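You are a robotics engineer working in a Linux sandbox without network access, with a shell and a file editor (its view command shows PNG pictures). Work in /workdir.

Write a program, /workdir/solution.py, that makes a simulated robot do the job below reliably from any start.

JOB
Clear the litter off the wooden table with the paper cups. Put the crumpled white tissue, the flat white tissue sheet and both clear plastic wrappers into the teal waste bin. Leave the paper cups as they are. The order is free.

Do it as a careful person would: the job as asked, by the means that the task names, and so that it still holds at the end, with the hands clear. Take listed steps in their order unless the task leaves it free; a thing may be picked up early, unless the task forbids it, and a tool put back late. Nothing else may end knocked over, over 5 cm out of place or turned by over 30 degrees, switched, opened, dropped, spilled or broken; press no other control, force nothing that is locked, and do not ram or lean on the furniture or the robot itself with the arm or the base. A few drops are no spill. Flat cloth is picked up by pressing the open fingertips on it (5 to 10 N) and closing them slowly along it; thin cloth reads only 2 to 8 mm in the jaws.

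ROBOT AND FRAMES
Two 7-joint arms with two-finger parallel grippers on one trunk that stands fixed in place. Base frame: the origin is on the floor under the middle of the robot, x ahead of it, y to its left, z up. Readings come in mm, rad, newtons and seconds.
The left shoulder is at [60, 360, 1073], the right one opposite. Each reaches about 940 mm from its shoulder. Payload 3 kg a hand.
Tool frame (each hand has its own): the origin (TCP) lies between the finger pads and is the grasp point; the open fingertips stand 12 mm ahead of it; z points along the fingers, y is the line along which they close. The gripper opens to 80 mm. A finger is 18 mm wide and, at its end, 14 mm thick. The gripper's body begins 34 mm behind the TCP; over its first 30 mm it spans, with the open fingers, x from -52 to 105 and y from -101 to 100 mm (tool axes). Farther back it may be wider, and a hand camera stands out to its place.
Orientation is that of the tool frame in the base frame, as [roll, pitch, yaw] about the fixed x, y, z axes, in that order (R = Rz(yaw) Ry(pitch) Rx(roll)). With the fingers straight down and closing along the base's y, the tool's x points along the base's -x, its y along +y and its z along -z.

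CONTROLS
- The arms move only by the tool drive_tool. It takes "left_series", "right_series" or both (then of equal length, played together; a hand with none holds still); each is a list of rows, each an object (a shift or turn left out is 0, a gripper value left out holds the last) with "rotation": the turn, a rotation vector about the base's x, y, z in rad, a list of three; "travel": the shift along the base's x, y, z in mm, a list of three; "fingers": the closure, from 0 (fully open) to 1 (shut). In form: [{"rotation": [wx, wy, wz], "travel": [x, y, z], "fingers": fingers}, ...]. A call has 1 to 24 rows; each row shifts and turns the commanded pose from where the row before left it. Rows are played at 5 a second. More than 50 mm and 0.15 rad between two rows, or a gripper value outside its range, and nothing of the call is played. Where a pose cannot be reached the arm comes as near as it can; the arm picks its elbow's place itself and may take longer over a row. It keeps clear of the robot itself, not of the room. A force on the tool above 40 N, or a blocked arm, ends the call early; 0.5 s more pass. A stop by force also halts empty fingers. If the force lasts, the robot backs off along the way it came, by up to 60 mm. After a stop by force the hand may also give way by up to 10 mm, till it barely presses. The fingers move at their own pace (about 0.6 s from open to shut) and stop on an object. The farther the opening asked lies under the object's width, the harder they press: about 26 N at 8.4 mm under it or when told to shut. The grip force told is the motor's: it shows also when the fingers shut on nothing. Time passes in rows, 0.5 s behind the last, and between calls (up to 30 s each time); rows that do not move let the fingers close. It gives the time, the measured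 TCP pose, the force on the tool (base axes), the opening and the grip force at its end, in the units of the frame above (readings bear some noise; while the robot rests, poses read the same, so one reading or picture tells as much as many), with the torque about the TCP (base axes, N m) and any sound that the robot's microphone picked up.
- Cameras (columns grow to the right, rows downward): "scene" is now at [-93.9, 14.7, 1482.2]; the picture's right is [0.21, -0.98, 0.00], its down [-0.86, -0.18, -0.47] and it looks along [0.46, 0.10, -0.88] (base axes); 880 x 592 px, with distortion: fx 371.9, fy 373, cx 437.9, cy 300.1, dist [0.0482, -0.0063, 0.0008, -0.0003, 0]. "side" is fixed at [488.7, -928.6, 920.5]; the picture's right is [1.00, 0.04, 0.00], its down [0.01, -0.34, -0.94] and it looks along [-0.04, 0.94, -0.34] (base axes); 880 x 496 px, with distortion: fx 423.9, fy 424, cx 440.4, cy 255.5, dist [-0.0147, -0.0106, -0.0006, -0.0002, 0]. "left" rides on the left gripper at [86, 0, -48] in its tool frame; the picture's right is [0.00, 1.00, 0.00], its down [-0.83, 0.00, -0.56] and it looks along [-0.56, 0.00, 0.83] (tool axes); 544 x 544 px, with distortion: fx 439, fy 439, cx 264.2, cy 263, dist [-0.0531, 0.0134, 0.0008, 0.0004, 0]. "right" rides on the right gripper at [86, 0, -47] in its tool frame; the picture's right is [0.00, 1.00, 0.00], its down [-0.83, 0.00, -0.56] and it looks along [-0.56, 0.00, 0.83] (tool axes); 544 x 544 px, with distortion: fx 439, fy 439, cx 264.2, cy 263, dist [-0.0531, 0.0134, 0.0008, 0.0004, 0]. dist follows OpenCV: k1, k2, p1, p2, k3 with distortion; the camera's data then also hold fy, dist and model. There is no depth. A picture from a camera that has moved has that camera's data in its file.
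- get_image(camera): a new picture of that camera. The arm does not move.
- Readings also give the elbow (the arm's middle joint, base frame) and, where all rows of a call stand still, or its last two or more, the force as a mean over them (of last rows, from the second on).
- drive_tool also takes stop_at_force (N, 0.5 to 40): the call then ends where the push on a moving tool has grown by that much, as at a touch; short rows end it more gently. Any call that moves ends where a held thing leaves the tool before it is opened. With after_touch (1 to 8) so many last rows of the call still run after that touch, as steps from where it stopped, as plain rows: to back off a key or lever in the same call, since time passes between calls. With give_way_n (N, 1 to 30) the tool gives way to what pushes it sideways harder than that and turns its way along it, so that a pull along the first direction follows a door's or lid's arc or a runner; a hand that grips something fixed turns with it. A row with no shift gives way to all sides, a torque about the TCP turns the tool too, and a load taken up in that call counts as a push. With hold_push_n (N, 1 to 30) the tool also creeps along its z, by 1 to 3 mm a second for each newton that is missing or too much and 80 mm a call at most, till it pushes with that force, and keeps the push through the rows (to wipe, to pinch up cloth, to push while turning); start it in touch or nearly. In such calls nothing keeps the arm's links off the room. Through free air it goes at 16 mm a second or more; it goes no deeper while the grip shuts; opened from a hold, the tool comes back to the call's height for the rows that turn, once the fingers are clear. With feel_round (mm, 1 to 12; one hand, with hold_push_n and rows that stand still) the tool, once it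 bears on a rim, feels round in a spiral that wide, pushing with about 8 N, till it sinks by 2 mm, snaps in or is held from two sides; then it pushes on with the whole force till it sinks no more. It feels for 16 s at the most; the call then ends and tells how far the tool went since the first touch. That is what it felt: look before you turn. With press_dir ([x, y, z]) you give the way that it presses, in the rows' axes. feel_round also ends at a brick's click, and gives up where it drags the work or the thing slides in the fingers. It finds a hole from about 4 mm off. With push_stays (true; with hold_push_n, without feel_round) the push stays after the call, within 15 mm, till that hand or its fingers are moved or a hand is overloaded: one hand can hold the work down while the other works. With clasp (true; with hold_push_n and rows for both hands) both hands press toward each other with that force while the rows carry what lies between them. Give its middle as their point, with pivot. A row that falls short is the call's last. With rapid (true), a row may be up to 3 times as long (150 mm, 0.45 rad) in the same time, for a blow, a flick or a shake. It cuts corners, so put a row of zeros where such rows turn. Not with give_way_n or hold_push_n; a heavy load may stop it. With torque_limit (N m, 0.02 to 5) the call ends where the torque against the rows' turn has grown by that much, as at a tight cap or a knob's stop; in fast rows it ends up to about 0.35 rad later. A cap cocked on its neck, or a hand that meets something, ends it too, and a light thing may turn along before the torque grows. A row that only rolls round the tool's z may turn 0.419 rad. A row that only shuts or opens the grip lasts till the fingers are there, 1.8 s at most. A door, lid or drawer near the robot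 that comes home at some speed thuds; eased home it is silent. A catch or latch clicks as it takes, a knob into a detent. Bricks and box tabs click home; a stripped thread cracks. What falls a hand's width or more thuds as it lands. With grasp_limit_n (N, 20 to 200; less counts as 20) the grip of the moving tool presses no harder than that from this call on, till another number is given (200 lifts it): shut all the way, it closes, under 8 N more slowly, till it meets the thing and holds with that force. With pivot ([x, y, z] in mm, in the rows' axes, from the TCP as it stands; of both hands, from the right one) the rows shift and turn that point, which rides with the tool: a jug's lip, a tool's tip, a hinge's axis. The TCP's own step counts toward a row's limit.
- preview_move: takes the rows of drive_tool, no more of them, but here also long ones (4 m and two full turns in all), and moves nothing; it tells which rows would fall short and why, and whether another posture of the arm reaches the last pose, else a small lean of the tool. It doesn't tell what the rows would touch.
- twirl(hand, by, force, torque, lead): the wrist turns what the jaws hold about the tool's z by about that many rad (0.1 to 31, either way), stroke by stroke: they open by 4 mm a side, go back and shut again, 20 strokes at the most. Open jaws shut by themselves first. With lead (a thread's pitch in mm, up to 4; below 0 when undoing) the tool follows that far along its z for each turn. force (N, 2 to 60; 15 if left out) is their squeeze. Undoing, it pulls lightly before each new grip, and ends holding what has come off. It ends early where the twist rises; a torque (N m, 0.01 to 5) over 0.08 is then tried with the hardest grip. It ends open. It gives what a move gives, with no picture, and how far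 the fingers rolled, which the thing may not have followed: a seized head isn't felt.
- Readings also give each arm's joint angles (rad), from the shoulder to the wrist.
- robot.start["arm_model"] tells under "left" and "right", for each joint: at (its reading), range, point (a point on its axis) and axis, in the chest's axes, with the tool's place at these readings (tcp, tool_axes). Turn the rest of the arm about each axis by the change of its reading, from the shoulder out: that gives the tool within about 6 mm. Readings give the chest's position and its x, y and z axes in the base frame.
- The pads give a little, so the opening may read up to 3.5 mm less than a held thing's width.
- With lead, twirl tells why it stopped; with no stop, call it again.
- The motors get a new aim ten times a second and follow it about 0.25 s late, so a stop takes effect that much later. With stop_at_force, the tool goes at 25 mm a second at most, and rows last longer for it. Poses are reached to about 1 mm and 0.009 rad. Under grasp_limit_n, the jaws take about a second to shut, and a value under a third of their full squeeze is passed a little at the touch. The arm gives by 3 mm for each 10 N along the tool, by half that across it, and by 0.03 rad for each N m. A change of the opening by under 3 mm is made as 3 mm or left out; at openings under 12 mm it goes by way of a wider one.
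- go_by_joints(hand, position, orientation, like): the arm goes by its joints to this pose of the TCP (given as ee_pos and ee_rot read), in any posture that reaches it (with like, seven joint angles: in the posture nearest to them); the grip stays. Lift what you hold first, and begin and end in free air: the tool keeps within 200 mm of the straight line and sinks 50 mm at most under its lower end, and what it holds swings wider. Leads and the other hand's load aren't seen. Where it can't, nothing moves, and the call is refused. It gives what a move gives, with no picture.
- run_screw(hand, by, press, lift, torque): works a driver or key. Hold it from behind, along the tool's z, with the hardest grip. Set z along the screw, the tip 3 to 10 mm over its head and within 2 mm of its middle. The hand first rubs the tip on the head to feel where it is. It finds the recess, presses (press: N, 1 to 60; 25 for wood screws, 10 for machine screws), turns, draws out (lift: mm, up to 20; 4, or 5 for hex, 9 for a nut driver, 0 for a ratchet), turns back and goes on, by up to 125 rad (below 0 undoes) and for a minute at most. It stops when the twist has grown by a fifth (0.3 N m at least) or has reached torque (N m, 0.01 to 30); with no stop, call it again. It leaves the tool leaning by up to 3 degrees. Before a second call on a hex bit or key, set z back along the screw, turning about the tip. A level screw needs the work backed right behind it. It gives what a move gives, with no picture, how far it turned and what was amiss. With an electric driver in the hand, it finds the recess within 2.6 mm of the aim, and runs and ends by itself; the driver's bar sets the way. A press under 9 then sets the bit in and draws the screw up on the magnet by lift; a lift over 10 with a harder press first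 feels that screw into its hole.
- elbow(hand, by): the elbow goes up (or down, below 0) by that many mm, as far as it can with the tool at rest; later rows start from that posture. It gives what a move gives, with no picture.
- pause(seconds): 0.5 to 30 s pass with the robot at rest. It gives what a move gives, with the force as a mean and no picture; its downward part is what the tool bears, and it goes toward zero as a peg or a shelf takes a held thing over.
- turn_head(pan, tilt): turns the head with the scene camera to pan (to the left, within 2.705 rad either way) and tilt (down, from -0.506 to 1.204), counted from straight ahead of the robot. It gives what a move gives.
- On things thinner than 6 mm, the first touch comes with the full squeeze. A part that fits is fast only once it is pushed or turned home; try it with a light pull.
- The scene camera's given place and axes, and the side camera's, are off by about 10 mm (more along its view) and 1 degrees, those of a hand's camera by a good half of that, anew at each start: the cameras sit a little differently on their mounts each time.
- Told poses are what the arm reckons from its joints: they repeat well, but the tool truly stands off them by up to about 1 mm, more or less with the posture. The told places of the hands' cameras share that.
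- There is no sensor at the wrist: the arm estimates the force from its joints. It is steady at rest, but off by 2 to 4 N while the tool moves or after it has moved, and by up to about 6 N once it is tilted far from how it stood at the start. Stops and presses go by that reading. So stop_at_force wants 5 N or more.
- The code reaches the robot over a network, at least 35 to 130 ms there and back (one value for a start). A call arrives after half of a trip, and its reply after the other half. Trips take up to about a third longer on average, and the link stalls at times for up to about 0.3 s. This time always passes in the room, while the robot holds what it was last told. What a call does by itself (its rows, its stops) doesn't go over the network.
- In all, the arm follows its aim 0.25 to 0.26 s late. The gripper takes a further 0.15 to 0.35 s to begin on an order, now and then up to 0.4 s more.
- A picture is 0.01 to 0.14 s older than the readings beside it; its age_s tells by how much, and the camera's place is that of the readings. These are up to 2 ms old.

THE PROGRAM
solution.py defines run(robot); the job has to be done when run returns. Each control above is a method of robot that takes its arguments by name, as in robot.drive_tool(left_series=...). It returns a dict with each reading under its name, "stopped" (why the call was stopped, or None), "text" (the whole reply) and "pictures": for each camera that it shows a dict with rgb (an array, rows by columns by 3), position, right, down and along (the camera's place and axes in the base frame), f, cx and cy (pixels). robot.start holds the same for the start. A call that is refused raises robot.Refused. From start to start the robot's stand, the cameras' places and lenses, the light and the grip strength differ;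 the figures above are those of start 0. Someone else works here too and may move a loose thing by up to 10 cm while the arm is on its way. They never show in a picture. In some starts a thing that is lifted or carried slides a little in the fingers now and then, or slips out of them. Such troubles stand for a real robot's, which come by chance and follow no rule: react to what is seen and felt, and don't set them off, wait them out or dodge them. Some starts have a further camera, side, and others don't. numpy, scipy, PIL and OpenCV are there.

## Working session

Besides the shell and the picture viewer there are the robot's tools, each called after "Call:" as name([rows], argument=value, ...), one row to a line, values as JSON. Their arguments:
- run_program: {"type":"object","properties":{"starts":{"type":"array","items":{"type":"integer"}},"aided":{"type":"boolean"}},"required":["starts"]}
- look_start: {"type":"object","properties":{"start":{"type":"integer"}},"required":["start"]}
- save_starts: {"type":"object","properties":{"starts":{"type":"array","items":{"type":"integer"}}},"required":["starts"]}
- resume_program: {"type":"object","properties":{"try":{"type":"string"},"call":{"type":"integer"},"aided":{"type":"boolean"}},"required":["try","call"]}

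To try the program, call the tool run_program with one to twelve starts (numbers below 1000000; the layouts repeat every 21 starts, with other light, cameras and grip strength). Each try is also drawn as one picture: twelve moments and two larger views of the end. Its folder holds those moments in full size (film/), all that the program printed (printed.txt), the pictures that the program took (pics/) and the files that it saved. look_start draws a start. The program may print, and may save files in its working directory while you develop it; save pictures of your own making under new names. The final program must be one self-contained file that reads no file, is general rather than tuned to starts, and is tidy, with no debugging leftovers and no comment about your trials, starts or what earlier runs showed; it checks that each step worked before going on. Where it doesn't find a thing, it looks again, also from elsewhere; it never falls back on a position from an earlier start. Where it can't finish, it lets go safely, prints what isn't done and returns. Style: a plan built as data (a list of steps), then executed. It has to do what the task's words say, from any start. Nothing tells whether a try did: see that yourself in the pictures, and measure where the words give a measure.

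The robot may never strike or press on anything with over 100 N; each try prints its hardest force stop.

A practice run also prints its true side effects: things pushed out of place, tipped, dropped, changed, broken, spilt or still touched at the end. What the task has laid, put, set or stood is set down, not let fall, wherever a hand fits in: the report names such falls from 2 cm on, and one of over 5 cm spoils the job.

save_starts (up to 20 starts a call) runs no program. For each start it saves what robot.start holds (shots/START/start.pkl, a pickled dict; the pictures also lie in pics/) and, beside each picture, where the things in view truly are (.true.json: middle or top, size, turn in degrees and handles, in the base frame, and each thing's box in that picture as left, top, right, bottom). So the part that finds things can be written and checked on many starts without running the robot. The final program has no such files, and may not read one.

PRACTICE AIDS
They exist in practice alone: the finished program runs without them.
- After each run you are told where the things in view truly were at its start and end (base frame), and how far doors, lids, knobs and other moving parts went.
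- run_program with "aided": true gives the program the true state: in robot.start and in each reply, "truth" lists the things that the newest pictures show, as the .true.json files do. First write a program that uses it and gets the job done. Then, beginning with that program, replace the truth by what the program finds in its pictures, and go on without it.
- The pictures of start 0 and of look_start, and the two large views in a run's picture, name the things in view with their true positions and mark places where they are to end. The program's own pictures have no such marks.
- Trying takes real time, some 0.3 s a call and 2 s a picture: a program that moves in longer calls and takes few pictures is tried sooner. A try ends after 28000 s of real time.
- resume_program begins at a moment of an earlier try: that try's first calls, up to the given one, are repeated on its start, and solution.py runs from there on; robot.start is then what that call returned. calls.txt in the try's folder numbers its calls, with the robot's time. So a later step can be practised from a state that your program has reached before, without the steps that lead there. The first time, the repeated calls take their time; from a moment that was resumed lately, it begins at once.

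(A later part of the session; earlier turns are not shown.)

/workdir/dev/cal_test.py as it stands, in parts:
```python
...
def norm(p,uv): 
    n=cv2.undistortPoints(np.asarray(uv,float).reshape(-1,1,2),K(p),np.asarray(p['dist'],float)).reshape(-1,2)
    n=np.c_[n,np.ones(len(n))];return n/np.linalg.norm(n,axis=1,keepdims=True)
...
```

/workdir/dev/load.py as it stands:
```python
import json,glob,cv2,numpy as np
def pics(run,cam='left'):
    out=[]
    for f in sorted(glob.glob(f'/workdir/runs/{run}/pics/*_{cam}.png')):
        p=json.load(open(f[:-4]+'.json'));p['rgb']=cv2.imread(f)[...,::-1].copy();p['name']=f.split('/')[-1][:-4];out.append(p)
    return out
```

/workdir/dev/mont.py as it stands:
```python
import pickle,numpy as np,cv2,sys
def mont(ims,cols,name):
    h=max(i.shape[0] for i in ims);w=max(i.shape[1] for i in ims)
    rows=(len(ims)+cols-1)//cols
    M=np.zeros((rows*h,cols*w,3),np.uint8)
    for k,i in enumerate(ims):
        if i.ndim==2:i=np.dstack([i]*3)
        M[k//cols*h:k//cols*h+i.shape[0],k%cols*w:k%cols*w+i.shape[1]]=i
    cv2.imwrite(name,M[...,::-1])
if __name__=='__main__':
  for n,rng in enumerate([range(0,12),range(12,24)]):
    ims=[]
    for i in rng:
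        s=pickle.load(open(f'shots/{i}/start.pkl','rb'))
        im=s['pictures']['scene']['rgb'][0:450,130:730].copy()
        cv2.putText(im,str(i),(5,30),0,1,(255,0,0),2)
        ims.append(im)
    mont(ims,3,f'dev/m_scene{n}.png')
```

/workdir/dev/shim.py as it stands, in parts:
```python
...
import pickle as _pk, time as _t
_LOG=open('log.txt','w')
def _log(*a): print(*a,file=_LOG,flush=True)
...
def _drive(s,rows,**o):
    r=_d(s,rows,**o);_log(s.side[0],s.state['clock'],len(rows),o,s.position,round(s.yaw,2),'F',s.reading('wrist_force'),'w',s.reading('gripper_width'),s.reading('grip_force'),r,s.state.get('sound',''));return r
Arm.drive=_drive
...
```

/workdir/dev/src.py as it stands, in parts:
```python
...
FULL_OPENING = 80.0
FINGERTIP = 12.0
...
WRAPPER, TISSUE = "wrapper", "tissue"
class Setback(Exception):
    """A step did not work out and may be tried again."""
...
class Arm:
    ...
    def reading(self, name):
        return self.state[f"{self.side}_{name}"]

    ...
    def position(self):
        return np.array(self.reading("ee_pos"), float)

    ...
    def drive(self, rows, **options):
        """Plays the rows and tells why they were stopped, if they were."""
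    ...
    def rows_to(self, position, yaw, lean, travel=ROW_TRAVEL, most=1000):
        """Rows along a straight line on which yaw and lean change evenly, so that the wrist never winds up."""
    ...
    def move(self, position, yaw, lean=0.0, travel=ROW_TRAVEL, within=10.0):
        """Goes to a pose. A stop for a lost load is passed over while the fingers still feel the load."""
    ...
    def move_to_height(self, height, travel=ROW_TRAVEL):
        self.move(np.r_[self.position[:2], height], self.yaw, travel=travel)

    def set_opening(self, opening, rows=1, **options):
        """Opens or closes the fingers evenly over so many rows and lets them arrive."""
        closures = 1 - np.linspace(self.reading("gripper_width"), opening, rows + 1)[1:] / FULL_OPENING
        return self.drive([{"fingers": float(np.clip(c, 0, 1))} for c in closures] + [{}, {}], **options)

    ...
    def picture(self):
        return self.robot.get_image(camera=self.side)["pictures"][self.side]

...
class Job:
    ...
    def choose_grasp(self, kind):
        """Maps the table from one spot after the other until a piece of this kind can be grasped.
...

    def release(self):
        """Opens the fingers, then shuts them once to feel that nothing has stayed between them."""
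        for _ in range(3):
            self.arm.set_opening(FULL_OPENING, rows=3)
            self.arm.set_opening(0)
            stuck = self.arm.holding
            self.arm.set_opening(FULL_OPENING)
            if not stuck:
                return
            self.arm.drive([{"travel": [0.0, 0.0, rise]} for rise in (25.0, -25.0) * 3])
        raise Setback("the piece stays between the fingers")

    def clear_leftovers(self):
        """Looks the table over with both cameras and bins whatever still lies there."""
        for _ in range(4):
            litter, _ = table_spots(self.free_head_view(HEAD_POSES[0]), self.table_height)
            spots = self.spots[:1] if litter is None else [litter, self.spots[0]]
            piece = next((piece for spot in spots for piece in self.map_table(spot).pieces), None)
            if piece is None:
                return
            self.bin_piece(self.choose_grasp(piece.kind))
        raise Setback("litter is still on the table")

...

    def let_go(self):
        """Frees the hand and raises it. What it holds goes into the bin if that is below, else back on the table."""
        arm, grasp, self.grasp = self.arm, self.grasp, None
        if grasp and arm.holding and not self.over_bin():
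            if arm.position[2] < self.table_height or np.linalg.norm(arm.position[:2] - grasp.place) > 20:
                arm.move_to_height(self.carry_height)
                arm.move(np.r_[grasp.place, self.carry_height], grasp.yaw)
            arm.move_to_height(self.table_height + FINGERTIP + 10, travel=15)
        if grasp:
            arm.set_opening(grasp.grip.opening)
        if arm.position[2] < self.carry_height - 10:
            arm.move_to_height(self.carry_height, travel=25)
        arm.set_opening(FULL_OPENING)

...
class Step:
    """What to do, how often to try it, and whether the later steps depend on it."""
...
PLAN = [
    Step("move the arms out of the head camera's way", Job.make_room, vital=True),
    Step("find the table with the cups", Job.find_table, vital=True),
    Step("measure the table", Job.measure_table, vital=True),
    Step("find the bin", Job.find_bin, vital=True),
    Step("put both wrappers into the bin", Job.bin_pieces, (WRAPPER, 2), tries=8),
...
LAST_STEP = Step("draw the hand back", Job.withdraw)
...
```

```bash
cd /workdir/dev; L=../runs/017_start215/log.txt; n=$(grep -n "GRASP tissue \[666" $L | cut -d: -f1); sed -n "$n,+78p" $L | grep -v "preview.*True\|sharp" | cut -c1-170; python - <<'E'
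import cv2,glob
from load import pics
from mont import mont
P=pics('017_start215');i=[i for i,p in enumerate(P) if p['position'][2]<520][-1]
mont([cv2.resize(p['rgb'],(320,320)) for p in P[i-2:i+10]],6,'o.png');print([(p['name']) for p in P[i-2:i+10]])
E
```

```text
GRASP tissue [666. 157.] -2.36 60
FAULT ('tissue', 1) None
l 406.5 5 {} [664.7 155.5 932.7] -2.35 F [-2.7, 2.1, -0.8] w 80.0 0.1 None 
l 407.8 3 {} [666.  156.9 815.4] -2.35 F [-1.9, 0.0, -0.8] w 80.0 0.0 None 
STILL True 1.0 [0.89 0.98 1.01]
l 409.3 3 {} [666.  156.8 815.6] -2.35 F [-1.5, 0.4, -0.4] w 60.0 0.1 None 
l 410.6 4 {} [666.4 156.7 743.8] -2.36 F [-2.6, 1.9, -0.7] w 60.0 0.1 None 
l 415.2 26 {'stop_at_force': 5} [666.6 156.2 723.6] -2.36 F [-1.6, 2.2, 0.0] w 60.0 0.0 stopped in row 20 (left hand): the force on the tool changed by as much as was ask
l 420.7 13 {'hold_push_n': 6} [667.2 156.3 723.4] -2.35 F [-1.2, 3.3, 4.3] w 12.6 0.7 None 
l 422.5 3 {} [666.8 156.6 723.4] -2.36 F [-1.6, 2.5, 5.0] w 2.4 28.4 None 
l 425.1 10 {} [666.5 156.6 859.8] -2.36 F [-2.0, 0.3, -0.1] w 2.4 27.5 None 
l 429.4 19 {} [ 345.4 -170.   863.6] 0.01 F [-0.9, 1.6, -2.1] w 2.4 27.5 None 
HEAD [[3.0, -1.5]]
RIM Rim(middle=array([ 343.93778558, -172.28594993]), height=np.float64(337.64117783047027), radius=np.float64(133.80669876983973))
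l 431.5 1 {} [ 343.2 -172.4  863.9] -0.0 F [-0.9, 1.5, -1.8] w 2.4 27.9 None 
  preview [ 343. -172.  391.] 0.0 0.0 False left hand would fall short: row 12 (row 12: joint 2 at its end (1 is at the shoulder); short by 17.0 mm and 0.0 rad; no clear 
l 435.1 12 {} [ 344.4 -173.   421.3] 0.0 F [-1.5, 2.5, 0.4] w 2.4 27.8 None 
RIM Rim(middle=array([ 346.22951168, -171.32662297]), height=np.float64(330.71395510249516), radius=np.float64(133.80669876983973))
l 437.7 5 {} [ 344.1 -172.   420.8] -0.0 F [-1.2, 2.1, -0.2] w 80.0 0.0 None 
l 439.5 3 {} [ 344.1 -172.   420.8] -0.0 F [-1.2, 2.1, -0.2] w 2.4 28.2 None 
l 442.0 3 {} [ 344.3 -172.4  421.1] -0.0 F [-1.2, 1.4, -0.7] w 80.0 0.0 None 
l 443.9 6 {} [ 344.  -171.6  421.1] -0.0 F [-2.5, 1.7, -0.9] w 80.0 0.0 None 
l 445.5 5 {} [ 343.9 -171.9  421.1] -0.0 F [-2.5, 1.6, -0.8] w 80.0 0.1 None 
l 447.5 3 {} [ 343.9 -171.8  421.1] -0.0 F [-2.5, 1.6, -0.7] w 2.4 27.8 None 
l 449.5 3 {} [ 343.9 -172.   421. ] -0.0 F [-2.1, 2.4, -1.0] w 80.0 0.1 None 
l 451.4 6 {} [ 343.2 -172.2  421.8] -0.0 F [-3.2, 1.3, -1.3] w 80.0 0.0 None 
l 452.9 5 {} [ 343.2 -172.3  421.7] -0.0 F [-3.3, 1.4, -1.2] w 80.0 0.1 None 
l 454.7 3 {} [ 343.1 -172.2  421.6] -0.0 F [-3.3, 1.2, -1.1] w 2.4 28.7 None 
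l 456.9 3 {} [ 343.1 -172.2  421.6] -0.0 F [-3.3, 1.2, -1.2] w 80.0 0.1 None 
l 458.8 6 {} [ 344.  -172.5  421. ] -0.0 F [-3.0, 2.1, -2.0] w 80.0 0.0 None 
l 460.3 3 {} [ 343.9 -172.6  421. ] -0.0 F [-3.0, 2.1, -1.8] w 60.0 0.1 None 
l 464.5 18 {} [ 343.7 -172.2  864.4] -0.0 F [0.2, 2.2, -3.0] w 60.0 0.1 None 
l 466.1 3 {} [ 343.7 -172.6  863.7] -0.0 F [-0.1, 1.5, -2.9] w 80.0 0.0 None 
l 468.9 11 {} [ 581.3   85.2 1094.5] 0.7 F [-3.7, 2.4, -0.8] w 80.0 0.1 None 
l 471.4 9 {} [ 661.9  156.8 1049.2] -0.4 F [-2.4, 2.0, -0.4] w 80.0 0.1 None 
l 474.1 10 {} [ 668.1  287.5 1095.6] -1.6 F [-2.1, 0.1, -1.9] w 80.0 0.1 None 
l 476.7 10 {} [ 718.7  175.1 1055.4] -2.8 F [-2.0, 1.6, 0.7] w 80.0 0.1 None 
MAP [665. 155.] 713.769920858984 []
l 483.9 27 {} [ 454.3   64.2 1092.4] 0.71 F [-2.9, 2.0, -1.4] w 80.0 0.1 None 
l 486.3 9 {} [ 534.   135.4 1049.8] -0.4 F [-0.9, 2.9, 0.3] w 80.0 0.0 None 
l 489.2 10 {} [ 541.9  267.7 1095.8] -1.6 F [-1.6, -0.2, -0.6] w 80.0 0.0 None 
l 491.9 10 {} [ 591.2  153.5 1055.4] -2.8 F [-2.2, 2.1, -1.3] w 80.0 0.1 None 
MAP [538. 134.] 713.769920858984 []
l 499.1 27 {} [ 307.7   72.5 1093.3] 0.7 F [-1.9, 2.5, -0.7] w 80.0 0.0 None 
l 501.6 9 {} [ 386.5  145.5 1048.9] -0.4 F [-2.3, 1.7, -0.6] w 80.0 0.1 None 
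l 504.2 10 {} [ 394.7  275.5 1096.6] -1.6 F [-2.0, 1.6, -1.5] w 80.0 0.0 None 
l 506.9 10 {} [ 443.3  162.8 1055.8] -2.79 F [-0.8, 2.9, -1.1] w 80.0 0.1 None 
MAP [390. 144.] 713.769920858984 []
l 514.1 27 {} [ 495.4  -91.1 1092.9] 0.7 F [-1.5, 1.6, -1.6] w 80.0 0.1 None 
l 516.6 9 {} [ 574.5  -18.8 1050.4] -0.4 F [-1.8, 0.4, -0.7] w 80.0 0.0 None 
l 519.3 10 {} [ 580.6  112.1 1095.5] -1.6 F [-1.6, 1.8, -0.6] w 80.0 0.0 None 
l 521.9 10 {} [ 631.4   -1.4 1054.8] -2.79 F [-1.3, 2.1, -0.4] w 80.0 0.0 None 
MAP [578. -21.] 713.769920858984 []
l 529.0 27 {} [ 450.4  233.2 1092.9] 0.7 F [-1.9, 1.8, -0.7] w 80.0 0.0 None 
l 531.6 9 {} [ 532.6  306.  1049.5] -0.4 F [-2.7, 1.7, -0.3] w 80.0 0.0 None 
l 534.3 10 {} [ 539.   436.8 1096.7] -1.61 F [-1.2, 0.5, -0.3] w 80.0 0.0 None 
l 536.9 10 {} [ 589.5  323.6 1054.1] -2.8 F [-2.6, 1.2, -1.7] w 80.0 0.0 None 
['300_left', '311_left', '316_left', '335_left', '338_left', '341_left', '344_left', '349_left', '352_left', '355_left', '358_left', '362_left']
```

View /workdir/dev/o.png

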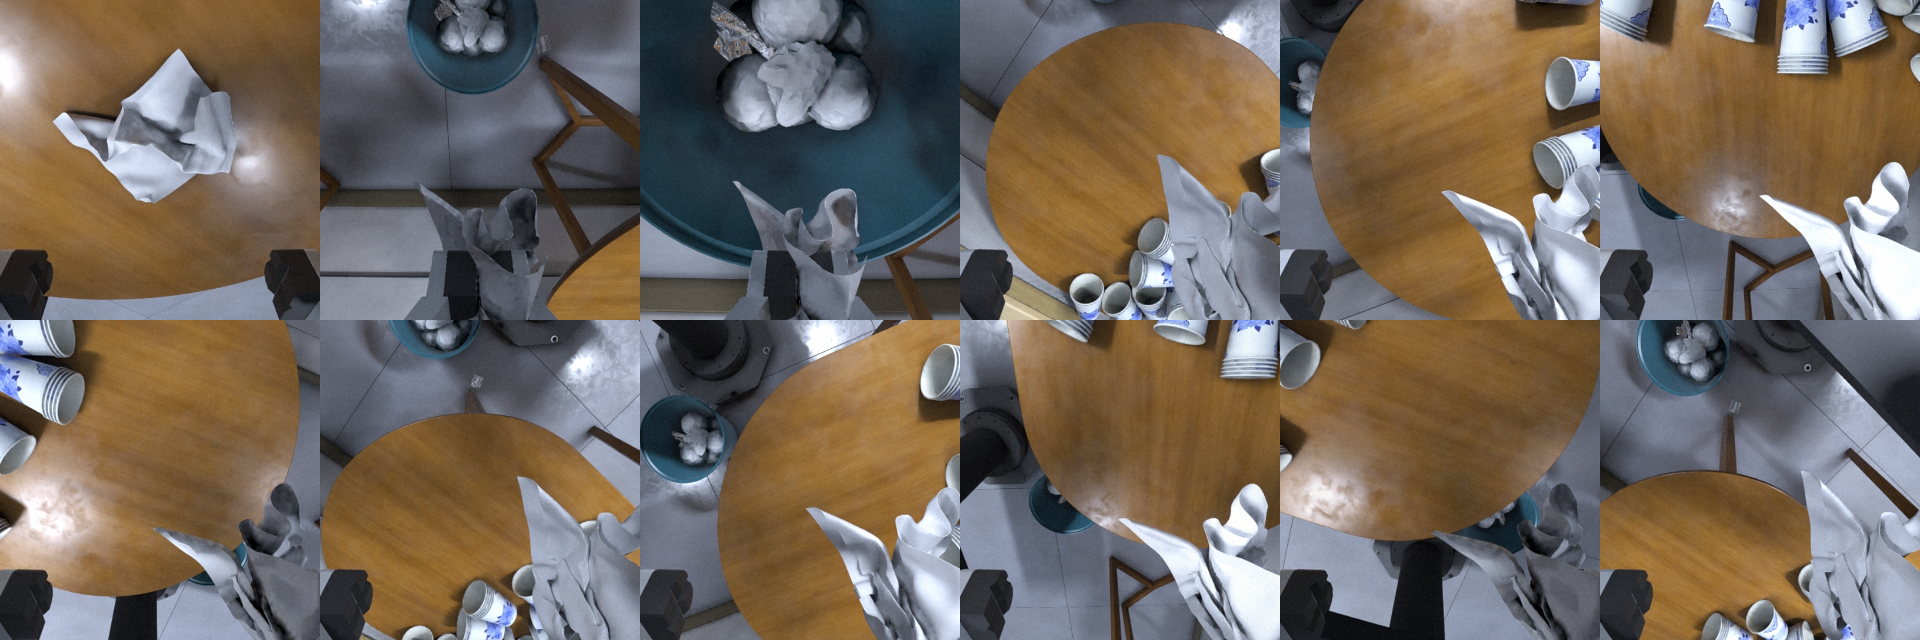

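```bash
cd /workdir/dev; L=../runs/017_start215/log.txt; n=$(grep -n "GRASP tissue \[478" $L | cut -d: -f1); sed -n "$((n-14)),+34p" $L | grep -v "preview.*True\|sharp" | cut -c1-210; python - <<'E'
import cv2,glob,numpy as np
from load import pics
from mont import mont
P=pics('017_start215');i=[i for i,p in enumerate(P) if 840<p['position'][2]<880 and p['position'][1]>100][-1]
mont([cv2.resize(p['rgb'],(320,320)) for p in P[i-5:i+7]],6,'o.png');print([(p['name']) for p in P[i-5:i+7]])
E
```

```text
l 521.9 10 {} [ 631.4   -1.4 1054.8] -2.79 F [-1.3, 2.1, -0.4] w 80.0 0.0 None 
MAP [578. -21.] 713.769920858984 []
l 529.0 27 {} [ 450.4  233.2 1092.9] 0.7 F [-1.9, 1.8, -0.7] w 80.0 0.0 None 
l 531.6 9 {} [ 532.6  306.  1049.5] -0.4 F [-2.7, 1.7, -0.3] w 80.0 0.0 None 
l 534.3 10 {} [ 539.   436.8 1096.7] -1.61 F [-1.2, 0.5, -0.3] w 80.0 0.0 None 
l 536.9 10 {} [ 589.5  323.6 1054.1] -2.8 F [-2.6, 1.2, -1.7] w 80.0 0.0 None 
MAP [535. 305.] 713.769920858984 [('t', [476.0, 240.0], 6, 2223)]
GRASP tissue [478. 242.] -2.36 60
FAULT ('tissue', 1) None
l 539.4 5 {} [477.5 241.9 933.2] -2.35 F [-0.8, 0.7, -0.1] w 80.0 0.1 None 
l 540.6 3 {} [477.9 241.5 815.2] -2.36 F [-2.2, 0.3, -1.0] w 80.0 0.0 None 
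STILL True 1.0 [0.85 0.94 1.01]
l 542.3 3 {} [478.2 242.  815. ] -2.36 F [-2.1, 0.4, -1.6] w 60.0 0.1 None 
l 543.6 4 {} [478.  242.5 743.2] -2.36 F [-1.7, 1.0, -0.9] w 60.0 0.0 None 
l 548.1 25 {'stop_at_force': 5} [478.7 241.9 723.6] -2.36 F [-3.0, 1.5, 1.8] w 60.0 0.1 stopped in row 19 (left hand): the force on the tool changed by as much as was asked; the commanded pose now lies on the r
l 552.8 13 {'hold_push_n': 6} [478.6 241.6 723.4] -2.36 F [-2.6, 0.5, 6.4] w 12.6 0.4 None 
l 554.6 3 {} [478.7 241.3 723.7] -2.36 F [-0.6, 1.3, 6.5] w 2.0 27.9 None 
l 557.2 10 {} [478.  242.  861.8] -2.36 F [-2.5, 1.3, -0.4] w 2.0 28.0 None 
l 561.2 19 {} [ 368.7 -108.7  863.1] -0.35 F [-2.9, 0.3, -0.6] w 2.0 28.1 None 
l 563.4 3 {} [ 367.8 -108.8  863. ] -0.35 F [-3.2, 0.4, -0.2] w 59.8 0.0 None 
l 565.0 3 {} [ 367.8 -108.8  863. ] -0.35 F [-3.2, 0.5, -0.3] w 79.8 0.0 None 
l 567.6 10 {} [ 391.9  169.9 1094.1] 0.7 F [-2.9, 2.2, -0.7] w 79.8 0.1 None 
l 570.0 9 {} [ 472.3  241.8 1049.6] -0.4 F [-3.1, 1.4, 0.5] w 79.8 0.1 None 
l 572.6 10 {} [ 480.  373. 1096.] -1.6 F [-2.1, -0.7, -1.1] w 79.8 0.0 None 
['385_left', '389_left', '392_left', '395_left', '398_left', '403_left', '415_left', '419_left', '422_left', '425_left', '429_left', '432_left']
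```

View /workdir/dev/o.png

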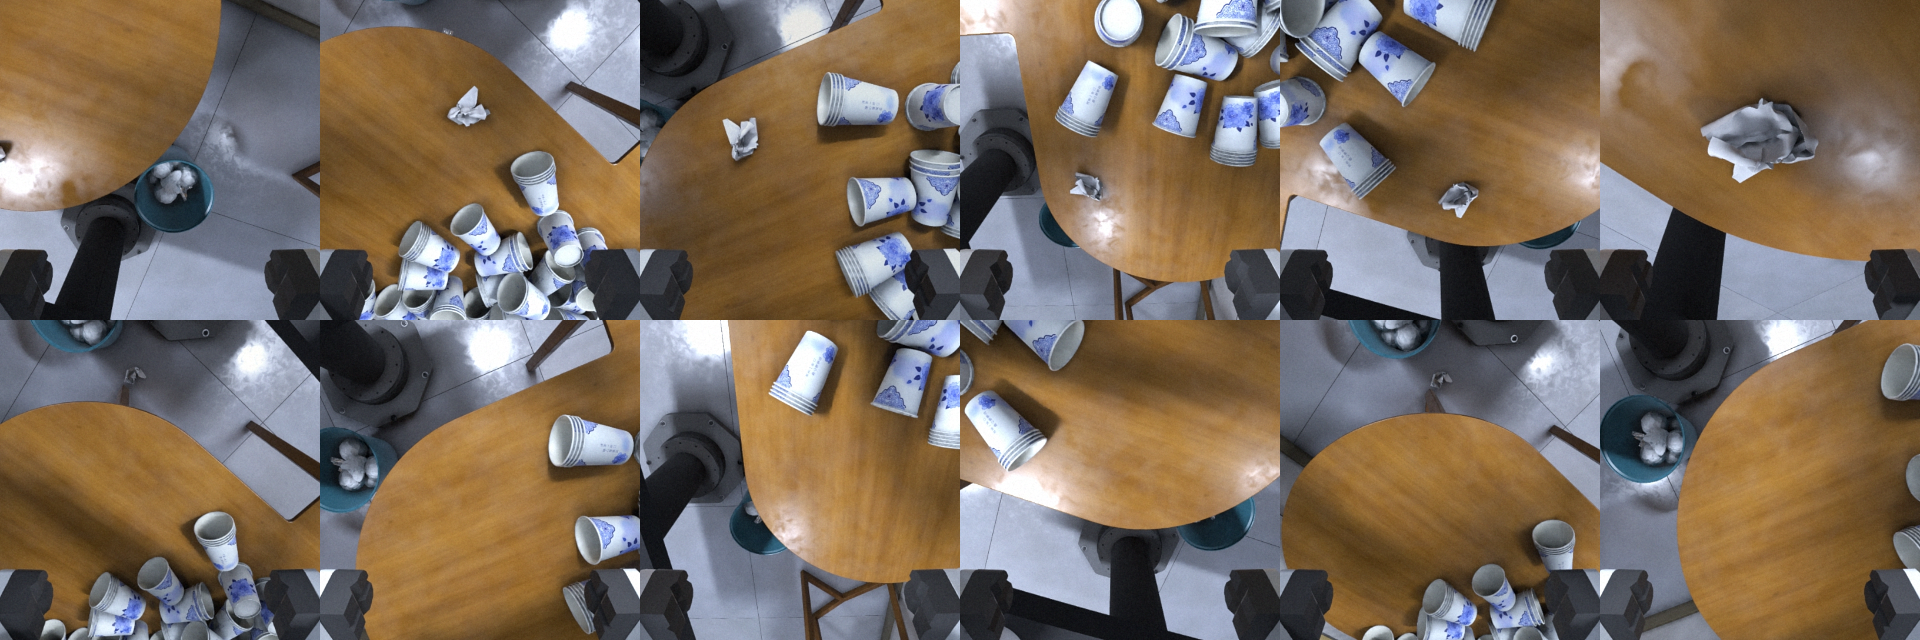

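```bash
cd /workdir/dev; grep -n " 55[4-9]\.\| 56[0-3]\.\| 43[5-9]\." ../runs/017_start215/calls.txt | cut -c1-160; cat > exp3.py <<'E'

def run(robot):
    a=Arm(robot,'left');a.yaw=-2.36;print(a.position,a.reading('joint angles'),a.reading('elbow'))
    rows=a.rows_to(np.array([346.,-171,863]),0,0)
    print(robot.preview_move(left_series=rows)['text'][:700])
    print(a.drive(rows));print(a.state['text'][:900])
    rows=a.rows_to(np.array([346.,-171,863]),0,0)
    print(a.drive(rows),a.position,a.reading('joint angles'),a.state['text'][:300])
E
cat src.py exp3.py > ../solution.py
```

```text
278:278 435.1 s drive_tool
279:279 435.3 s get_image
280:280 437.7 s drive_tool
281:281 439.5 s drive_tool
367:367 554.6 s drive_tool
368:368 557.2 s drive_tool
369:369 561.2 s drive_tool
370:370 563.4 s drive_tool
```

Call:
resume_program(try="017_start215", call=368, aided=true)

```text
start 215: the program ran to its end; ended at 562 s after 3 calls; force stops 0; side effects: tissue sheet is still touched; picture: runs/018_start215/film.png
truly, at the start (base frame, mm): crumpled tissue middle [528.0, 72.0, 726.0]; teal waste bin middle [345.0, -172.0, 165.0], turned -90.0 degrees; clear plastic wrapper middle [542.0, 212.0, 715.0], its own corners [[497.0, 254.0, 724.0], [480.0, 212.0, 711.0], [578.0, 163.0, 718.0], [602.0, 202.0, 716.0]], 79% lying open; tissue sheet middle [651.0, 145.0, 714.0], its own corners [[576.0, 180.0, 711.0], [593.0, 94.0, 722.0], [721.0, 131.0, 720.0], [710.0, 198.0, 710.0]], 90% lying open; clear plastic wrapper middle [695.0, 210.0, 719.0], its own corners [[687.0, 253.0, 726.0], [654.0, 237.0, 725.0], [700.0, 160.0, 722.0], [721.0, 176.0, 713.0]], 73% lying open; paper cup middle [493.0, 414.0, 743.0], turned 153.0 degrees; paper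 cup middle [495.0, 418.0, 742.0], turned 153.0 degrees; paper cup middle [498.0, 423.0, 742.0], turned 153.0 degrees; paper cup middle [501.0, 428.0, 741.0], turned 153.0 degrees; paper cup middle [548.0, 532.0, 758.0], turned -56.0 degrees; paper cup middle [548.0, 532.0, 753.0], turned -56.0 degrees; paper cup middle [646.0, 404.0, 741.0], turned -22.0 degrees; paper cup middle [655.0, 488.0, 742.0], turned -117.0 degrees; paper cup middle [680.0, 554.0, 795.0], turned -175.0 degrees; paper cup middle [663.0, 484.0, 742.0], turned 80.0 degrees; paper cup middle [681.0, 559.0, 794.0], turned -74.0 degrees
truly, at the end (base frame, mm): crumpled tissue middle [347.0, -173.0, 196.0]; teal waste bin middle [345.0, -172.0, 165.0], turned -90.0 degrees; clear plastic wrapper middle [313.0, -222.0, 156.0], its own corners [[273.0, -258.0, 162.0], [307.0, -241.0, 194.0], [312.0, -201.0, 171.0], [342.0, -197.0, 161.0]], 22% lying open; tissue sheet middle [371.0, -115.0, 865.0], its own corners [[388.0, -167.0, 868.0], [372.0, -110.0, 858.0], [345.0, -97.0, 894.0], [362.0, -98.0, 894.0]], 14% lying open; clear plastic wrapper middle [321.0, -246.0, 141.0], its own corners [[327.0, -277.0, 124.0], [339.0, -256.0, 107.0], [307.0, -219.0, 176.0], [299.0, -255.0, 181.0]], 40% lying open
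[477.8 241.9 861.5] [1.951, -0.56, -1.789, 2.543, -0.927, 0.707, -1.44] [203.1, 499.7, 1331.1]
left hand would fall short: row 17, 18, 19 (row 17: joint 1 at its end (1 is at the shoulder); short by 19.0 mm and 0.105 rad; another posture of the arm reaches the last pose)
None
clock: 561.2
left_ee_pos: [367.1, -108.4, 863.1]
left_ee_rot: [3.135, 0.003, 2.797]
left_wrist_force: [-2.8, 0.4, -0.7]
left_torque: [-0.09, -0.17, 0.02]
left_gripper_width: 2.0
left_grip_force: 28.4
left_joint angles: [2.859, -1.557, -1.583, 2.07, -1.567, 1.56, 1.442]
left_elbow: [386.1, 368.9, 1077.2]
left hand out of reach, approached as far as the arm can: row 17 (row 17: joint 1 at its end (1 is at the shoulder); short by 19.0 mm and 0.105 rad)
right_ee_pos: [331.6, -518.8, 1080.4]
right_ee_rot: [3.141, 0.002, -3.14]
right_wrist_force: [-0.1, 1.1, 0.0]
right_torque: [-0.01, 0.21, -0.22]
right_gripper_width: 80.0
right_grip_force: 0.0
right_joint angles: [-0.211, -0.798, -0.284, 2.724, -0.216, 1.201, -0.333]
right_elbow: [-112.0, -347.0, 1349.9]
left joints allow a turn about the tool's z of: [5.061, -0.524]
chest position: [-0.1, -0.1, 1073.0]
chest axes: [[1.0, 0.0, 0.0], [0.0, 1.0
None [ 367.  -108.4  863. ] [2.857, -1.555, -1.583, 2.07, -1.566, 1.557, 1.44] clock: 562.0
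left_ee_pos: [367.0, -108.4, 863.0]
left_ee_rot: [3.136, 0.002, 2.794]
left_wrist_force: [-2.8, 0.3, -0.6]
left_torque: [-0.05, -0.17, 0.05]
left_gripper_width: 2.0
left_grip_force: 27.6
left_joint angles: [2.857, -1.555, -1.583, 2.07, -1.566, 1.557, 1.44]
left_elbow: [386.1, 368.9, 107
```

```bash
cd /workdir/dev; sed -i "s/r,s.state.get('sound',''));return r/r,s.state.get('sound',''));print(s.side[0],s.state['clock'],s.position.round(),round(s.yaw,2),np.round(s.reading('joint angles'),2).tolist(),np.round(s.reading('elbow')).tolist(),file=_J,flush=True);return r/; s/^_LOG=open('log.txt','w')/_LOG=open('log.txt','w');_J=open('joints.txt','w')/" shim.py; cat > exp3.py <<'E'

def run(robot):
    a=Arm(robot,'left');print(a.position)
    def chk(n):
        p=a.picture();print(n,a.state['clock'],a.position,[(t['name'][:8],round(t['centre'][2])) for t in robot.get_image(camera='left').get('truth',[]) if 'sheet' in t['name']])
    a.set_opening(80,rows=3);chk('open')
    for k in range(2):
        a.drive([{"travel":[0,0,r]} for r in (70.,0,-70.,0)*3],rapid=True);chk('rapid70')
    for k in range(2):
        a.drive([{"travel":[0,0,r]} for r in (140.,0,-140.,0)*3],rapid=True);chk('rapid140')
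    for k in range(2):
        a.drive([{"rotation":[0,0,r]} for r in (.44,.44,0,-.44,-.44,0)*3],rapid=True);chk('twist')
    for k in range(2):
        a.drive([{"rotation":[0,r,0]} for r in (.4,0,-.4,0)*3],rapid=True);chk('nod')
E
cat src.py exp3.py > ../solution.py
```

```text
(no output)
```

Call:
resume_program(try="017_start215", call=279, aided=true)

```text
start 215: the program ran to its end; ended at 464 s after 27 calls; force stops 0; side effects: tissue sheet is still touched; picture: runs/019_start215/film.png
truly, at the start (base frame, mm): crumpled tissue middle [528.0, 72.0, 726.0]; teal waste bin middle [345.0, -172.0, 165.0], turned -90.0 degrees; clear plastic wrapper middle [542.0, 212.0, 715.0], its own corners [[497.0, 254.0, 724.0], [480.0, 212.0, 711.0], [578.0, 163.0, 718.0], [602.0, 202.0, 716.0]], 79% lying open; tissue sheet middle [651.0, 145.0, 714.0], its own corners [[576.0, 180.0, 711.0], [593.0, 94.0, 722.0], [721.0, 131.0, 720.0], [710.0, 198.0, 710.0]], 90% lying open; clear plastic wrapper middle [695.0, 210.0, 719.0], its own corners [[687.0, 253.0, 726.0], [654.0, 237.0, 725.0], [700.0, 160.0, 722.0], [721.0, 176.0, 713.0]], 73% lying open; paper cup middle [493.0, 414.0, 743.0], turned 153.0 degrees; paper cup middle [495.0, 418.0, 742.0], turned 153.0 degrees; paper cup middle [498.0, 423.0, 742.0], turned 153.0 degrees; paper cup middle [501.0, 428.0, 741.0], turned 153.0 degrees; paper cup middle [548.0, 532.0, 758.0], turned -56.0 degrees; paper cup middle [548.0, 532.0, 753.0], turned -56.0 degrees; paper cup middle [646.0, 404.0, 741.0], turned -22.0 degrees; paper cup middle [655.0, 488.0, 742.0], turned -117.0 degrees; paper cup middle [680.0, 554.0, 795.0], turned -175.0 degrees; paper cup middle [663.0, 484.0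, 742.0], turned 80.0 degrees; paper cup middle [681.0, 559.0, 794.0], turned -74.0 degrees
truly, at the end (base frame, mm): crumpled tissue middle [347.0, -173.0, 196.0]; teal waste bin middle [345.0, -172.0, 165.0], turned -90.0 degrees; clear plastic wrapper middle [313.0, -222.0, 156.0], its own corners [[273.0, -258.0, 162.0], [307.0, -241.0, 194.0], [312.0, -201.0, 171.0], [342.0, -197.0, 161.0]], 22% lying open; tissue sheet middle [337.0, -133.0, 401.0], its own corners [[317.0, -168.0, 377.0], [357.0, -134.0, 405.0], [300.0, -126.0, 415.0], [326.0, -112.0, 428.0]], 18% lying open; clear plastic wrapper middle [321.0, -246.0, 141.0], its own corners [[327.0, -277.0, 124.0], [339.0, -256.0, 107.0], [307.0, -219.0, 176.0], [299.0, -255.0, 181.0]], 40% lying open; crumpled paper ball middle [284.0, -172.0, 159.0]; crumpled paper ball middle [380.0, -226.0, 159.0]; crumpled paper ball middle [377.0, -118.0, 154.0]; crumpled paper ball middle [313.0, -223.0, 98.0]; crumpled paper ball middle [406.0, -174.0, 96.0]; crumpled paper ball middle [314.0, -118.0, 94.0]; crumpled paper ball middle [370.0, -128.0, 37.0]
[ 344.1 -172.2  420.9]
open 437.6 [ 344.1 -172.1  420.8] [('tissue s', 410)]
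rapid70 440.9 [ 343.6 -172.   421.4] [('tissue s', 409)]
rapid70 444.2 [ 343.  -172.4  421.3] [('tissue s', 399)]
rapid140 448.8 [ 343.6 -171.7  421.6] [('tissue s', 399)]
rapid140 453.4 [ 343.2 -172.1  421.5] [('tissue s', 399)]
twist 457.8 [ 343.7 -172.7  420.6] [('tissue s', 398)]
twist 462.0 [ 343.8 -172.4  420.9] [('tissue s', 398)]
nod 463.4 [ 343.4 -172.4  422.2] [('tissue s', 401)]
nod 464.2 [ 343.5 -172.2  422.1] [('tissue s', 401)]
```

```bash
cd /workdir/dev; python - <<'E'
s=open('src.py').read()
def between(a,b,new):
    global s
    i=s.index(a);j=s.index(b,i);s=s[:i]+new+s[j:]
between('    def let_go(self):','        if arm.position[2] < self.carry_height - 10:','''    def let_go(self):
        """Frees the hand and raises it. What it holds is first laid back where it was taken from."""
        arm, grasp = self.arm, self.grasp
        if grasp and arm.holding:
            if np.linalg.norm(arm.position[:2] - grasp.place) > 20:
                arm.move_to_height(self.carry_height)
                arm.move(np.r_[grasp.place, self.carry_height], grasp.yaw)
            arm.move_to_height(self.table_height + FINGERTIP + 10, travel=15)
        if grasp:
            arm.set_opening(grasp.grip.opening)
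        self.grasp = None
''')
between('    def release(self):','    def clear_leftovers','''    def release(self):
        """Opens the fingers, then shuts them once to feel that nothing has stayed on them. What has is shaken."""
        for shakes in (0, 3, 6):
            self.arm.set_opening(FULL_OPENING, rows=3)
            self.arm.drive([{"travel": [0.0, 0.0, rise]} for rise in (70.0, 0.0, -70.0, 0.0) * shakes], rapid=True)
            self.arm.set_opening(0)
            if not self.arm.holding:
                self.arm.set_opening(FULL_OPENING)
                return
        raise Setback("the piece stays on the fingers")

''')
open('src.py','w').write(s)
E
cat > exp4.py <<'E'

_run=run
def run(robot):
    global LAST_STEP
    def search(job):
        for k in range(2):
            try: job.choose_grasp(TISSUE)
            except Setback as e: print(e)
    PLAN.append(Step('search',search))
    _run(robot)
E
cat src.py shim.py exp4.py > ../solution.py
```

```text
(no output)
```

Call:
run_program(starts=[215,211], aided=true)

```text
start 215: the program ran to its end; ended at 457 s after 353 calls; force stops 0; side effects: none; picture: runs/020_start215/film.png
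truly, at the start (base frame, mm): crumpled tissue middle [528.0, 72.0, 726.0]; teal waste bin middle [345.0, -172.0, 165.0], turned -90.0 degrees; clear plastic wrapper middle [542.0, 212.0, 715.0], its own corners [[497.0, 254.0, 724.0], [480.0, 212.0, 711.0], [578.0, 163.0, 718.0], [602.0, 202.0, 716.0]], 79% lying open; tissue sheet middle [651.0, 145.0, 714.0], its own corners [[576.0, 180.0, 711.0], [593.0, 94.0, 722.0], [721.0, 131.0, 720.0], [710.0, 198.0, 710.0]], 90% lying open; clear plastic wrapper middle [695.0, 210.0, 719.0], its own corners [[687.0, 253.0, 726.0], [654.0, 237.0, 725.0], [700.0, 160.0, 722.0], [721.0, 176.0, 713.0]], 73% lying open; paper cup middle [493.0, 414.0, 743.0], turned 153.0 degrees; paper cup middle [495.0, 418.0, 742.0], turned 153.0 degrees; paper cup middle [498.0, 423.0, 742.0], turned 153.0 degrees; paper cup middle [501.0, 428.0, 741.0], turned 153.0 degrees; paper cup middle [548.0, 532.0, 758.0], turned -56.0 degrees; paper cup middle [548.0, 532.0, 753.0], turned -56.0 degrees; paper cup middle [646.0, 404.0, 741.0], turned -22.0 degrees; paper cup middle [655.0, 488.0, 742.0], turned -117.0 degrees; paper cup middle [680.0, 554.0, 795.0], turned -175.0 degrees; paper cup middle [663.0, 484.0, 742.0], turned 80.0 degrees; paper cup middle [681.0, 559.0, 794.0], turned -74.0 degrees
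truly, at the end (base frame, mm): 
Done: move the arms out of the head camera's way.
Done: find the table with the cups.
Done: measure the table.
Done: find the bin.
Done: put both wrappers into the bin.
Done: put the crumpled and the flat tissue into the bin.
Done: make sure that no litter is left on the table.
Done: make sure that nothing hangs on the bin's rim.
no further tissue is to be seen on the table
no further tissue is to be seen on the table
Done: search.
Done: draw the hand back.

start 211: the program ran to its end; ended at 473 s after 386 calls; force stops 0; side effects: none; picture: runs/020_start211/film.png
truly, at the start (base frame, mm): crumpled tissue middle [528.0, 22.0, 726.0]; teal waste bin middle [345.0, -222.0, 165.0], turned -90.0 degrees; clear plastic wrapper middle [542.0, 162.0, 715.0], its own corners [[497.0, 204.0, 724.0], [480.0, 162.0, 711.0], [578.0, 113.0, 718.0], [602.0, 152.0, 716.0]], 79% lying open; tissue sheet middle [651.0, 95.0, 714.0], its own corners [[576.0, 130.0, 711.0], [593.0, 44.0, 722.0], [721.0, 81.0, 720.0], [710.0, 148.0, 710.0]], 90% lying open; clear plastic wrapper middle [695.0, 160.0, 719.0], its own corners [[687.0, 203.0, 726.0], [654.0, 187.0, 725.0], [700.0, 110.0, 722.0], [721.0, 126.0, 713.0]], 73% lying open; paper cup middle [646.0, 354.0, 741.0], turned -22.0 degrees; paper cup middle [493.0, 364.0, 743.0], turned 153.0 degrees; paper cup middle [495.0, 368.0, 742.0], turned 153.0 degrees; paper cup middle [498.0, 373.0, 742.0], turned 153.0 degrees; paper cup middle [501.0, 378.0, 741.0], turned 153.0 degrees; paper cup middle [655.0, 438.0, 742.0], turned -117.0 degrees; paper cup middle [663.0, 434.0, 742.0], turned 80.0 degrees; paper cup middle [680.0, 504.0, 795.0], turned -175.0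 degrees; paper cup middle [672.0, 431.0, 741.0], turned -145.0 degrees; paper cup middle [741.0, 299.0, 743.0], turned 9.0 degrees; paper cup middle [741.0, 305.0, 743.0], turned 144.0 degrees
truly, at the end (base frame, mm): 
Done: move the arms out of the head camera's way.
Done: find the table with the cups.
Done: measure the table.
Done: find the bin.
Done: put both wrappers into the bin.
Done: put the crumpled and the flat tissue into the bin.
Done: make sure that no litter is left on the table.
Done: make sure that nothing hangs on the bin's rim.
no further tissue is to be seen on the table
no further tissue is to be seen on the table
Done: search.
Done: draw the hand back.
```

```bash
cd /workdir/runs; for r in 020_start215 020_start211; do echo $r; awk '$1=="l"' $r/joints.txt | python3 -c "
import sys,re
prev=None;o=[]
for l in sys.stdin:
    m=re.match(r'l (\S+) \[(.*?)\] (\S+) (\[.*?\]) (\[.*?\])',l);p=[int(float(x)) for x in m[2].split()];q=eval(m[4]);e=eval(m[5])
    if prev is None or max(abs(a-b) for a,b in zip(p,prev))>60: o.append(f'{p[0]},{p[1]},{p[2]}:{q[0]:.1f}/{q[1]:.1f}/{q[2]:.1f}')
    prev=p
print('  '.join(o))"; done
```

```text
020_start215
400,421,1080:-0.1/-0.7/-0.1  454,63,1110:0.0/-0.2/0.5  535,137,1066:0.0/0.2/0.4  541,266,1112:-0.1/-0.2/0.3  591,153,1071:0.1/-0.0/0.3  400,419,1080:-0.4/-0.7/0.2  342,-187,854:0.4/0.8/0.7  352,-101,970:0.2/0.5/1.0  454,64,1090:-0.3/-0.2/0.9  535,136,1047:-0.3/0.3/0.8  541,267,1094:-0.5/-0.2/0.7  591,152,1052:-0.3/-0.0/0.7  540,216,931:-0.3/0.1/0.6  541,215,811:-0.2/0.4/0.5  541,215,746:-0.1/0.6/0.3  541,215,861:-0.3/0.3/0.6  344,-174,861:0.6/0.5/0.5  344,-172,428:0.8/1.7/0.2  344,-172,862:0.6/0.5/0.6  526,76,1091:0.0/0.0/0.5  606,148,1046:-0.0/0.5/0.5  612,280,1094:-0.3/0.0/0.5  662,164,1052:-0.2/0.2/0.6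  680,233,932:-0.2/0.4/0.4  681,233,812:-0.1/0.7/0.3  681,234,744:-0.1/0.8/0.3  680,233,861:-0.1/0.6/0.4  347,-171,862:0.8/0.5/0.3  346,-173,429:1.0/1.6/0.1  346,-174,861:0.8/0.5/0.3  524,77,1091:0.4/0.0/0.1  605,148,1046:0.3/0.4/0.1  612,279,1094:0.1/0.0/0.1  661,166,1052:0.1/0.2/0.2  518,58,930:0.3/0.2/0.3  518,57,813:0.3/0.5/0.3  517,56,862:0.3/0.3/0.3  346,-172,861:1.1/0.5/0.0  344,-172,427:1.1/1.6/0.0  345,-172,862:1.1/0.5/-0.0  502,36,1092:0.8/0.0/-0.2  583,110,1046:0.6/0.4/-0.2  588,238,1094:0.5/-0.0/-0.2  639,126,1052:0.5/0.1/-0.1  642,144,931:0.6/0.4/-0.2  643,143,812:0.6/0.6/-0.2  642,142,744:0.5/0.8/-0.2  642,143,858:0.6/0.5/-0.2  345,-173,861:1.4/0.5/-0.3  345,-173,428:1.2/1.6/-0.1  345,-172,862:1.3/0.5/-0.3  398,418,1078:0.7/-0.9/-0.7  456,66,1092:1.0/-0.2/-0.4  534,134,1047:0.9/0.3/-0.6  541,267,1095:0.9/-0.2/-0.7  591,153,1053:1.0/-0.0/-0.6  338,-173,854:1.3/0.7/-0.4  347,-86,968:1.4/0.3/-0.4  559,74,1091:1.2/0.2/-0.8  641,144,1047:0.8/0.7/-0.6  646,276,1094:0.7/0.1/-0.6  697,163,1053:0.7/0.3/-0.4  454,62,1091:1.2/-0.2/-0.6  535,136,1046:1.0/0.3/-0.6  541,266,1094:1.0/-0.2/-0.7  592,154,1053:1.1/-0.0/-0.7  306,73,1091:1.0/-0.6/-0.2  386,145,1047:1.2/-0.2/-0.6  394,276,1093:1.1/-0.8/-0.7  444,161,1053:1.5/-0.7/-0.9  493,-89,1090:1.7/0.4/-1.1  573,-19,1048:1.1/0.8/-0.8  582,112,1093:1.3/0.2/-0.8  631,-2,1053:1.1/0.4/-0.6  453,236,1090:1.1/-0.5/-0.8  532,305,1047:1.3/0.2/-1.2  539,438,1094:1.2/-0.7/-1.1  589,323,1053:1.6/-0.8/-1.3  643,48,1091:2.8/-0.7/-2.0  667,139,1048:2.9/-1.2/-1.6  732,251,1094:2.5/-1.2/-1.5  780,136,1053:2.7/-1.2/-1.5  559,74,1091:2.4/-1.1/-1.4  640,146,1047:2.7/-1.2/-1.6  648,276,1094:2.2/-1.3/-1.3  696,162,1052:2.4/-1.3/-1.4  453,66,1089:2.2/-1.0/-1.3  534,135,1048:2.5/-1.2/-1.4  542,267,1094:2.1/-1.4/-1.1  591,153,1052:2.3/-1.4/-1.2  306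,72,1091:1.9/-1.0/-0.9  387,145,1048:2.1/-1.0/-1.3  393,275,1095:1.8/-1.5/-0.9  444,163,1052:2.1/-1.4/-1.1  494,-91,1090:2.8/-0.8/-1.6  525,16,1048:2.8/-1.0/-1.6  582,112,1094:2.5/-1.1/-1.3  630,-2,1052:2.7/-1.2/-1.5  452,233,1089:1.7/-1.1/-1.1  532,306,1048:2.0/-1.1/-1.4  538,438,1094:1.7/-1.4/-1.1  589,322,1052:1.8/-1.4/-1.2  643,48,1092:2.7/-1.0/-1.7  666,138,1048:2.9/-1.2/-1.6  732,250,1094:2.5/-1.2/-1.4  781,138,1052:2.7/-1.3/-1.5  401,420,1081:1.2/-1.4/-1.0
020_start211
400,420,1080:-0.1/-0.7/-0.1  532,11,1110:0.2/0.1/0.4  613,85,1065:0.1/0.6/0.4  620,215,1112:-0.2/0.1/0.5  670,101,1070:-0.1/0.3/0.6  401,420,1080:-0.5/-0.7/0.3  424,-242,854:0.5/1.1/0.7  434,-156,969:0.4/0.8/0.9  533,11,1094:-0.1/0.2/0.7  612,85,1048:-0.1/0.7/0.7  621,214,1096:-0.6/0.2/1.0  670,101,1054:-0.5/0.5/1.1  542,165,934:-0.5/0.2/0.8  541,163,812:-0.3/0.5/0.6  542,164,747:-0.2/0.6/0.5  541,164,863:-0.3/0.3/0.7  348,-223,863:0.6/0.7/0.6  350,-224,455:0.9/1.7/0.3  350,-223,862:0.6/0.7/0.6  526,25,1093:0.0/0.1/0.6  606,97,1049:0.0/0.6/0.6  614,227,1095:-0.4/0.1/0.7  663,114,1053:-0.3/0.3/0.8  688,174,933:-0.2/0.5/0.6  688,172,813:-0.1/0.7/0.5  687,174,744:-0.1/0.9/0.4  687,173,863:-0.1/0.6/0.5  348,-221,863:0.8/0.6/0.4  350,-224,456:1.0/1.7/0.2  349,-223,862:0.8/0.6/0.4  527,25,1092:0.3/0.1/0.3  606,97,1048:0.2/0.5/0.3  614,228,1096:-0.0/0.1/0.3  663,113,1053:0.0/0.2/0.4  523,8,933:0.2/0.3/0.5  522,8,813:0.2/0.6/0.4  523,9,863:0.2/0.5/0.5  346,-224,863:1.0/0.6/0.1  351,-222,455:1.1/1.7/0.1  350,-223,863:1.0/0.6/0.1  505,-12,1093:0.7/0.1/-0.1  584,60,1048:0.5/0.5/-0.0  592,190,1096:0.4/0.0/-0.0  641,78,1054:0.4/0.2/0.1  644,94,932:0.5/0.4/-0.1  645,95,812:0.5/0.7/-0.1  645,94,745:0.5/0.8/-0.1  645,94,859:0.5/0.6/-0.1  346,-223,863:1.2/0.6/-0.1  349,-224,456:1.2/1.7/-0.1  349,-224,862:1.2/0.6/-0.1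  399,421,1080:0.6/-0.8/-0.7  532,11,1093:0.9/0.1/-0.3  613,84,1050:0.7/0.6/-0.3  620,215,1094:0.6/0.1/-0.3  669,101,1054:0.6/0.3/-0.2  339,-222,854:1.1/0.7/-0.2  349,-138,970:1.2/0.4/-0.1  562,24,1092:1.0/0.2/-0.5  642,96,1049:0.6/0.7/-0.3  649,226,1095:0.6/0.2/-0.3  698,114,1054:0.5/0.3/-0.1  442,52,1091:0.9/-0.2/-0.3  524,124,1049:0.8/0.2/-0.4  530,255,1096:0.8/-0.2/-0.5  582,142,1054:0.9/-0.0/-0.5  657,53,1092:1.0/0.5/-0.7  680,145,1048:0.6/0.8/-0.5  744,256,1096:0.5/0.5/-0.5  793,143,1054:0.5/0.6/-0.3  518,-119,1092:1.3/0.4/-0.6  598,-47,1048:0.8/0.9/-0.4  605,84,1095:0.9/0.2/-0.5  655,-29,1053:0.9/0.4/-0.3  610,-116,1093:0.8/0.7/-0.3  588,21,1050:0.7/0.6/-0.2  696,89,1095:0.5/0.5/-0.1  745,-24,1053:0.5/0.7/0.1  637,178,1093:0.6/0.2/-0.4  717,251,1050:0.3/0.8/-0.3  722,382,1095:0.2/0.3/-0.2  773,268,1054:0.2/0.4/-0.0  729,333,1049:0.2/0.8/-0.3  796,462,1094:0.0/0.7/-0.2  904,346,1054:0.0/1.1/0.1  532,11,1092:0.9/0.1/-0.3  613,84,1049:0.7/0.6/-0.3  620,215,1096:0.6/0.1/-0.3  669,101,1053:0.6/0.3/-0.1  442,52,1094:0.8/-0.2/-0.2  524,125,1048:0.8/0.2/-0.3  531,256,1095:0.7/-0.2/-0.4  580,142,1054:0.8/-0.0/-0.4  656,53,1091:0.9/0.5/-0.7  680,146,1048:0.6/0.8/-0.5  744,256,1096:0.5/0.5/-0.4  794,143,1054:0.5/0.6/-0.2  518,-119,1092:1.2/0.4/-0.6  599,-48,1048:0.8/0.9/-0.4  606,84,1095:0.9/0.2/-0.4  655,-30,1054:0.8/0.4/-0.2  609,-114,1092:1.0/0.7/-0.5  588,24,1048:0.8/0.6/-0.4  696,89,1096:0.7/0.5/-0.3  745,-26,1053:0.6/0.7/-0.1  634,178,1094:0.9/0.3/-0.7  716,251,1049:0.4/0.8/-0.5  724,382,1095:0.4/0.4/-0.5  772,269,1054:0.4/0.4/-0.2  401,421,1079:0.2/-0.7/-0.3
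```

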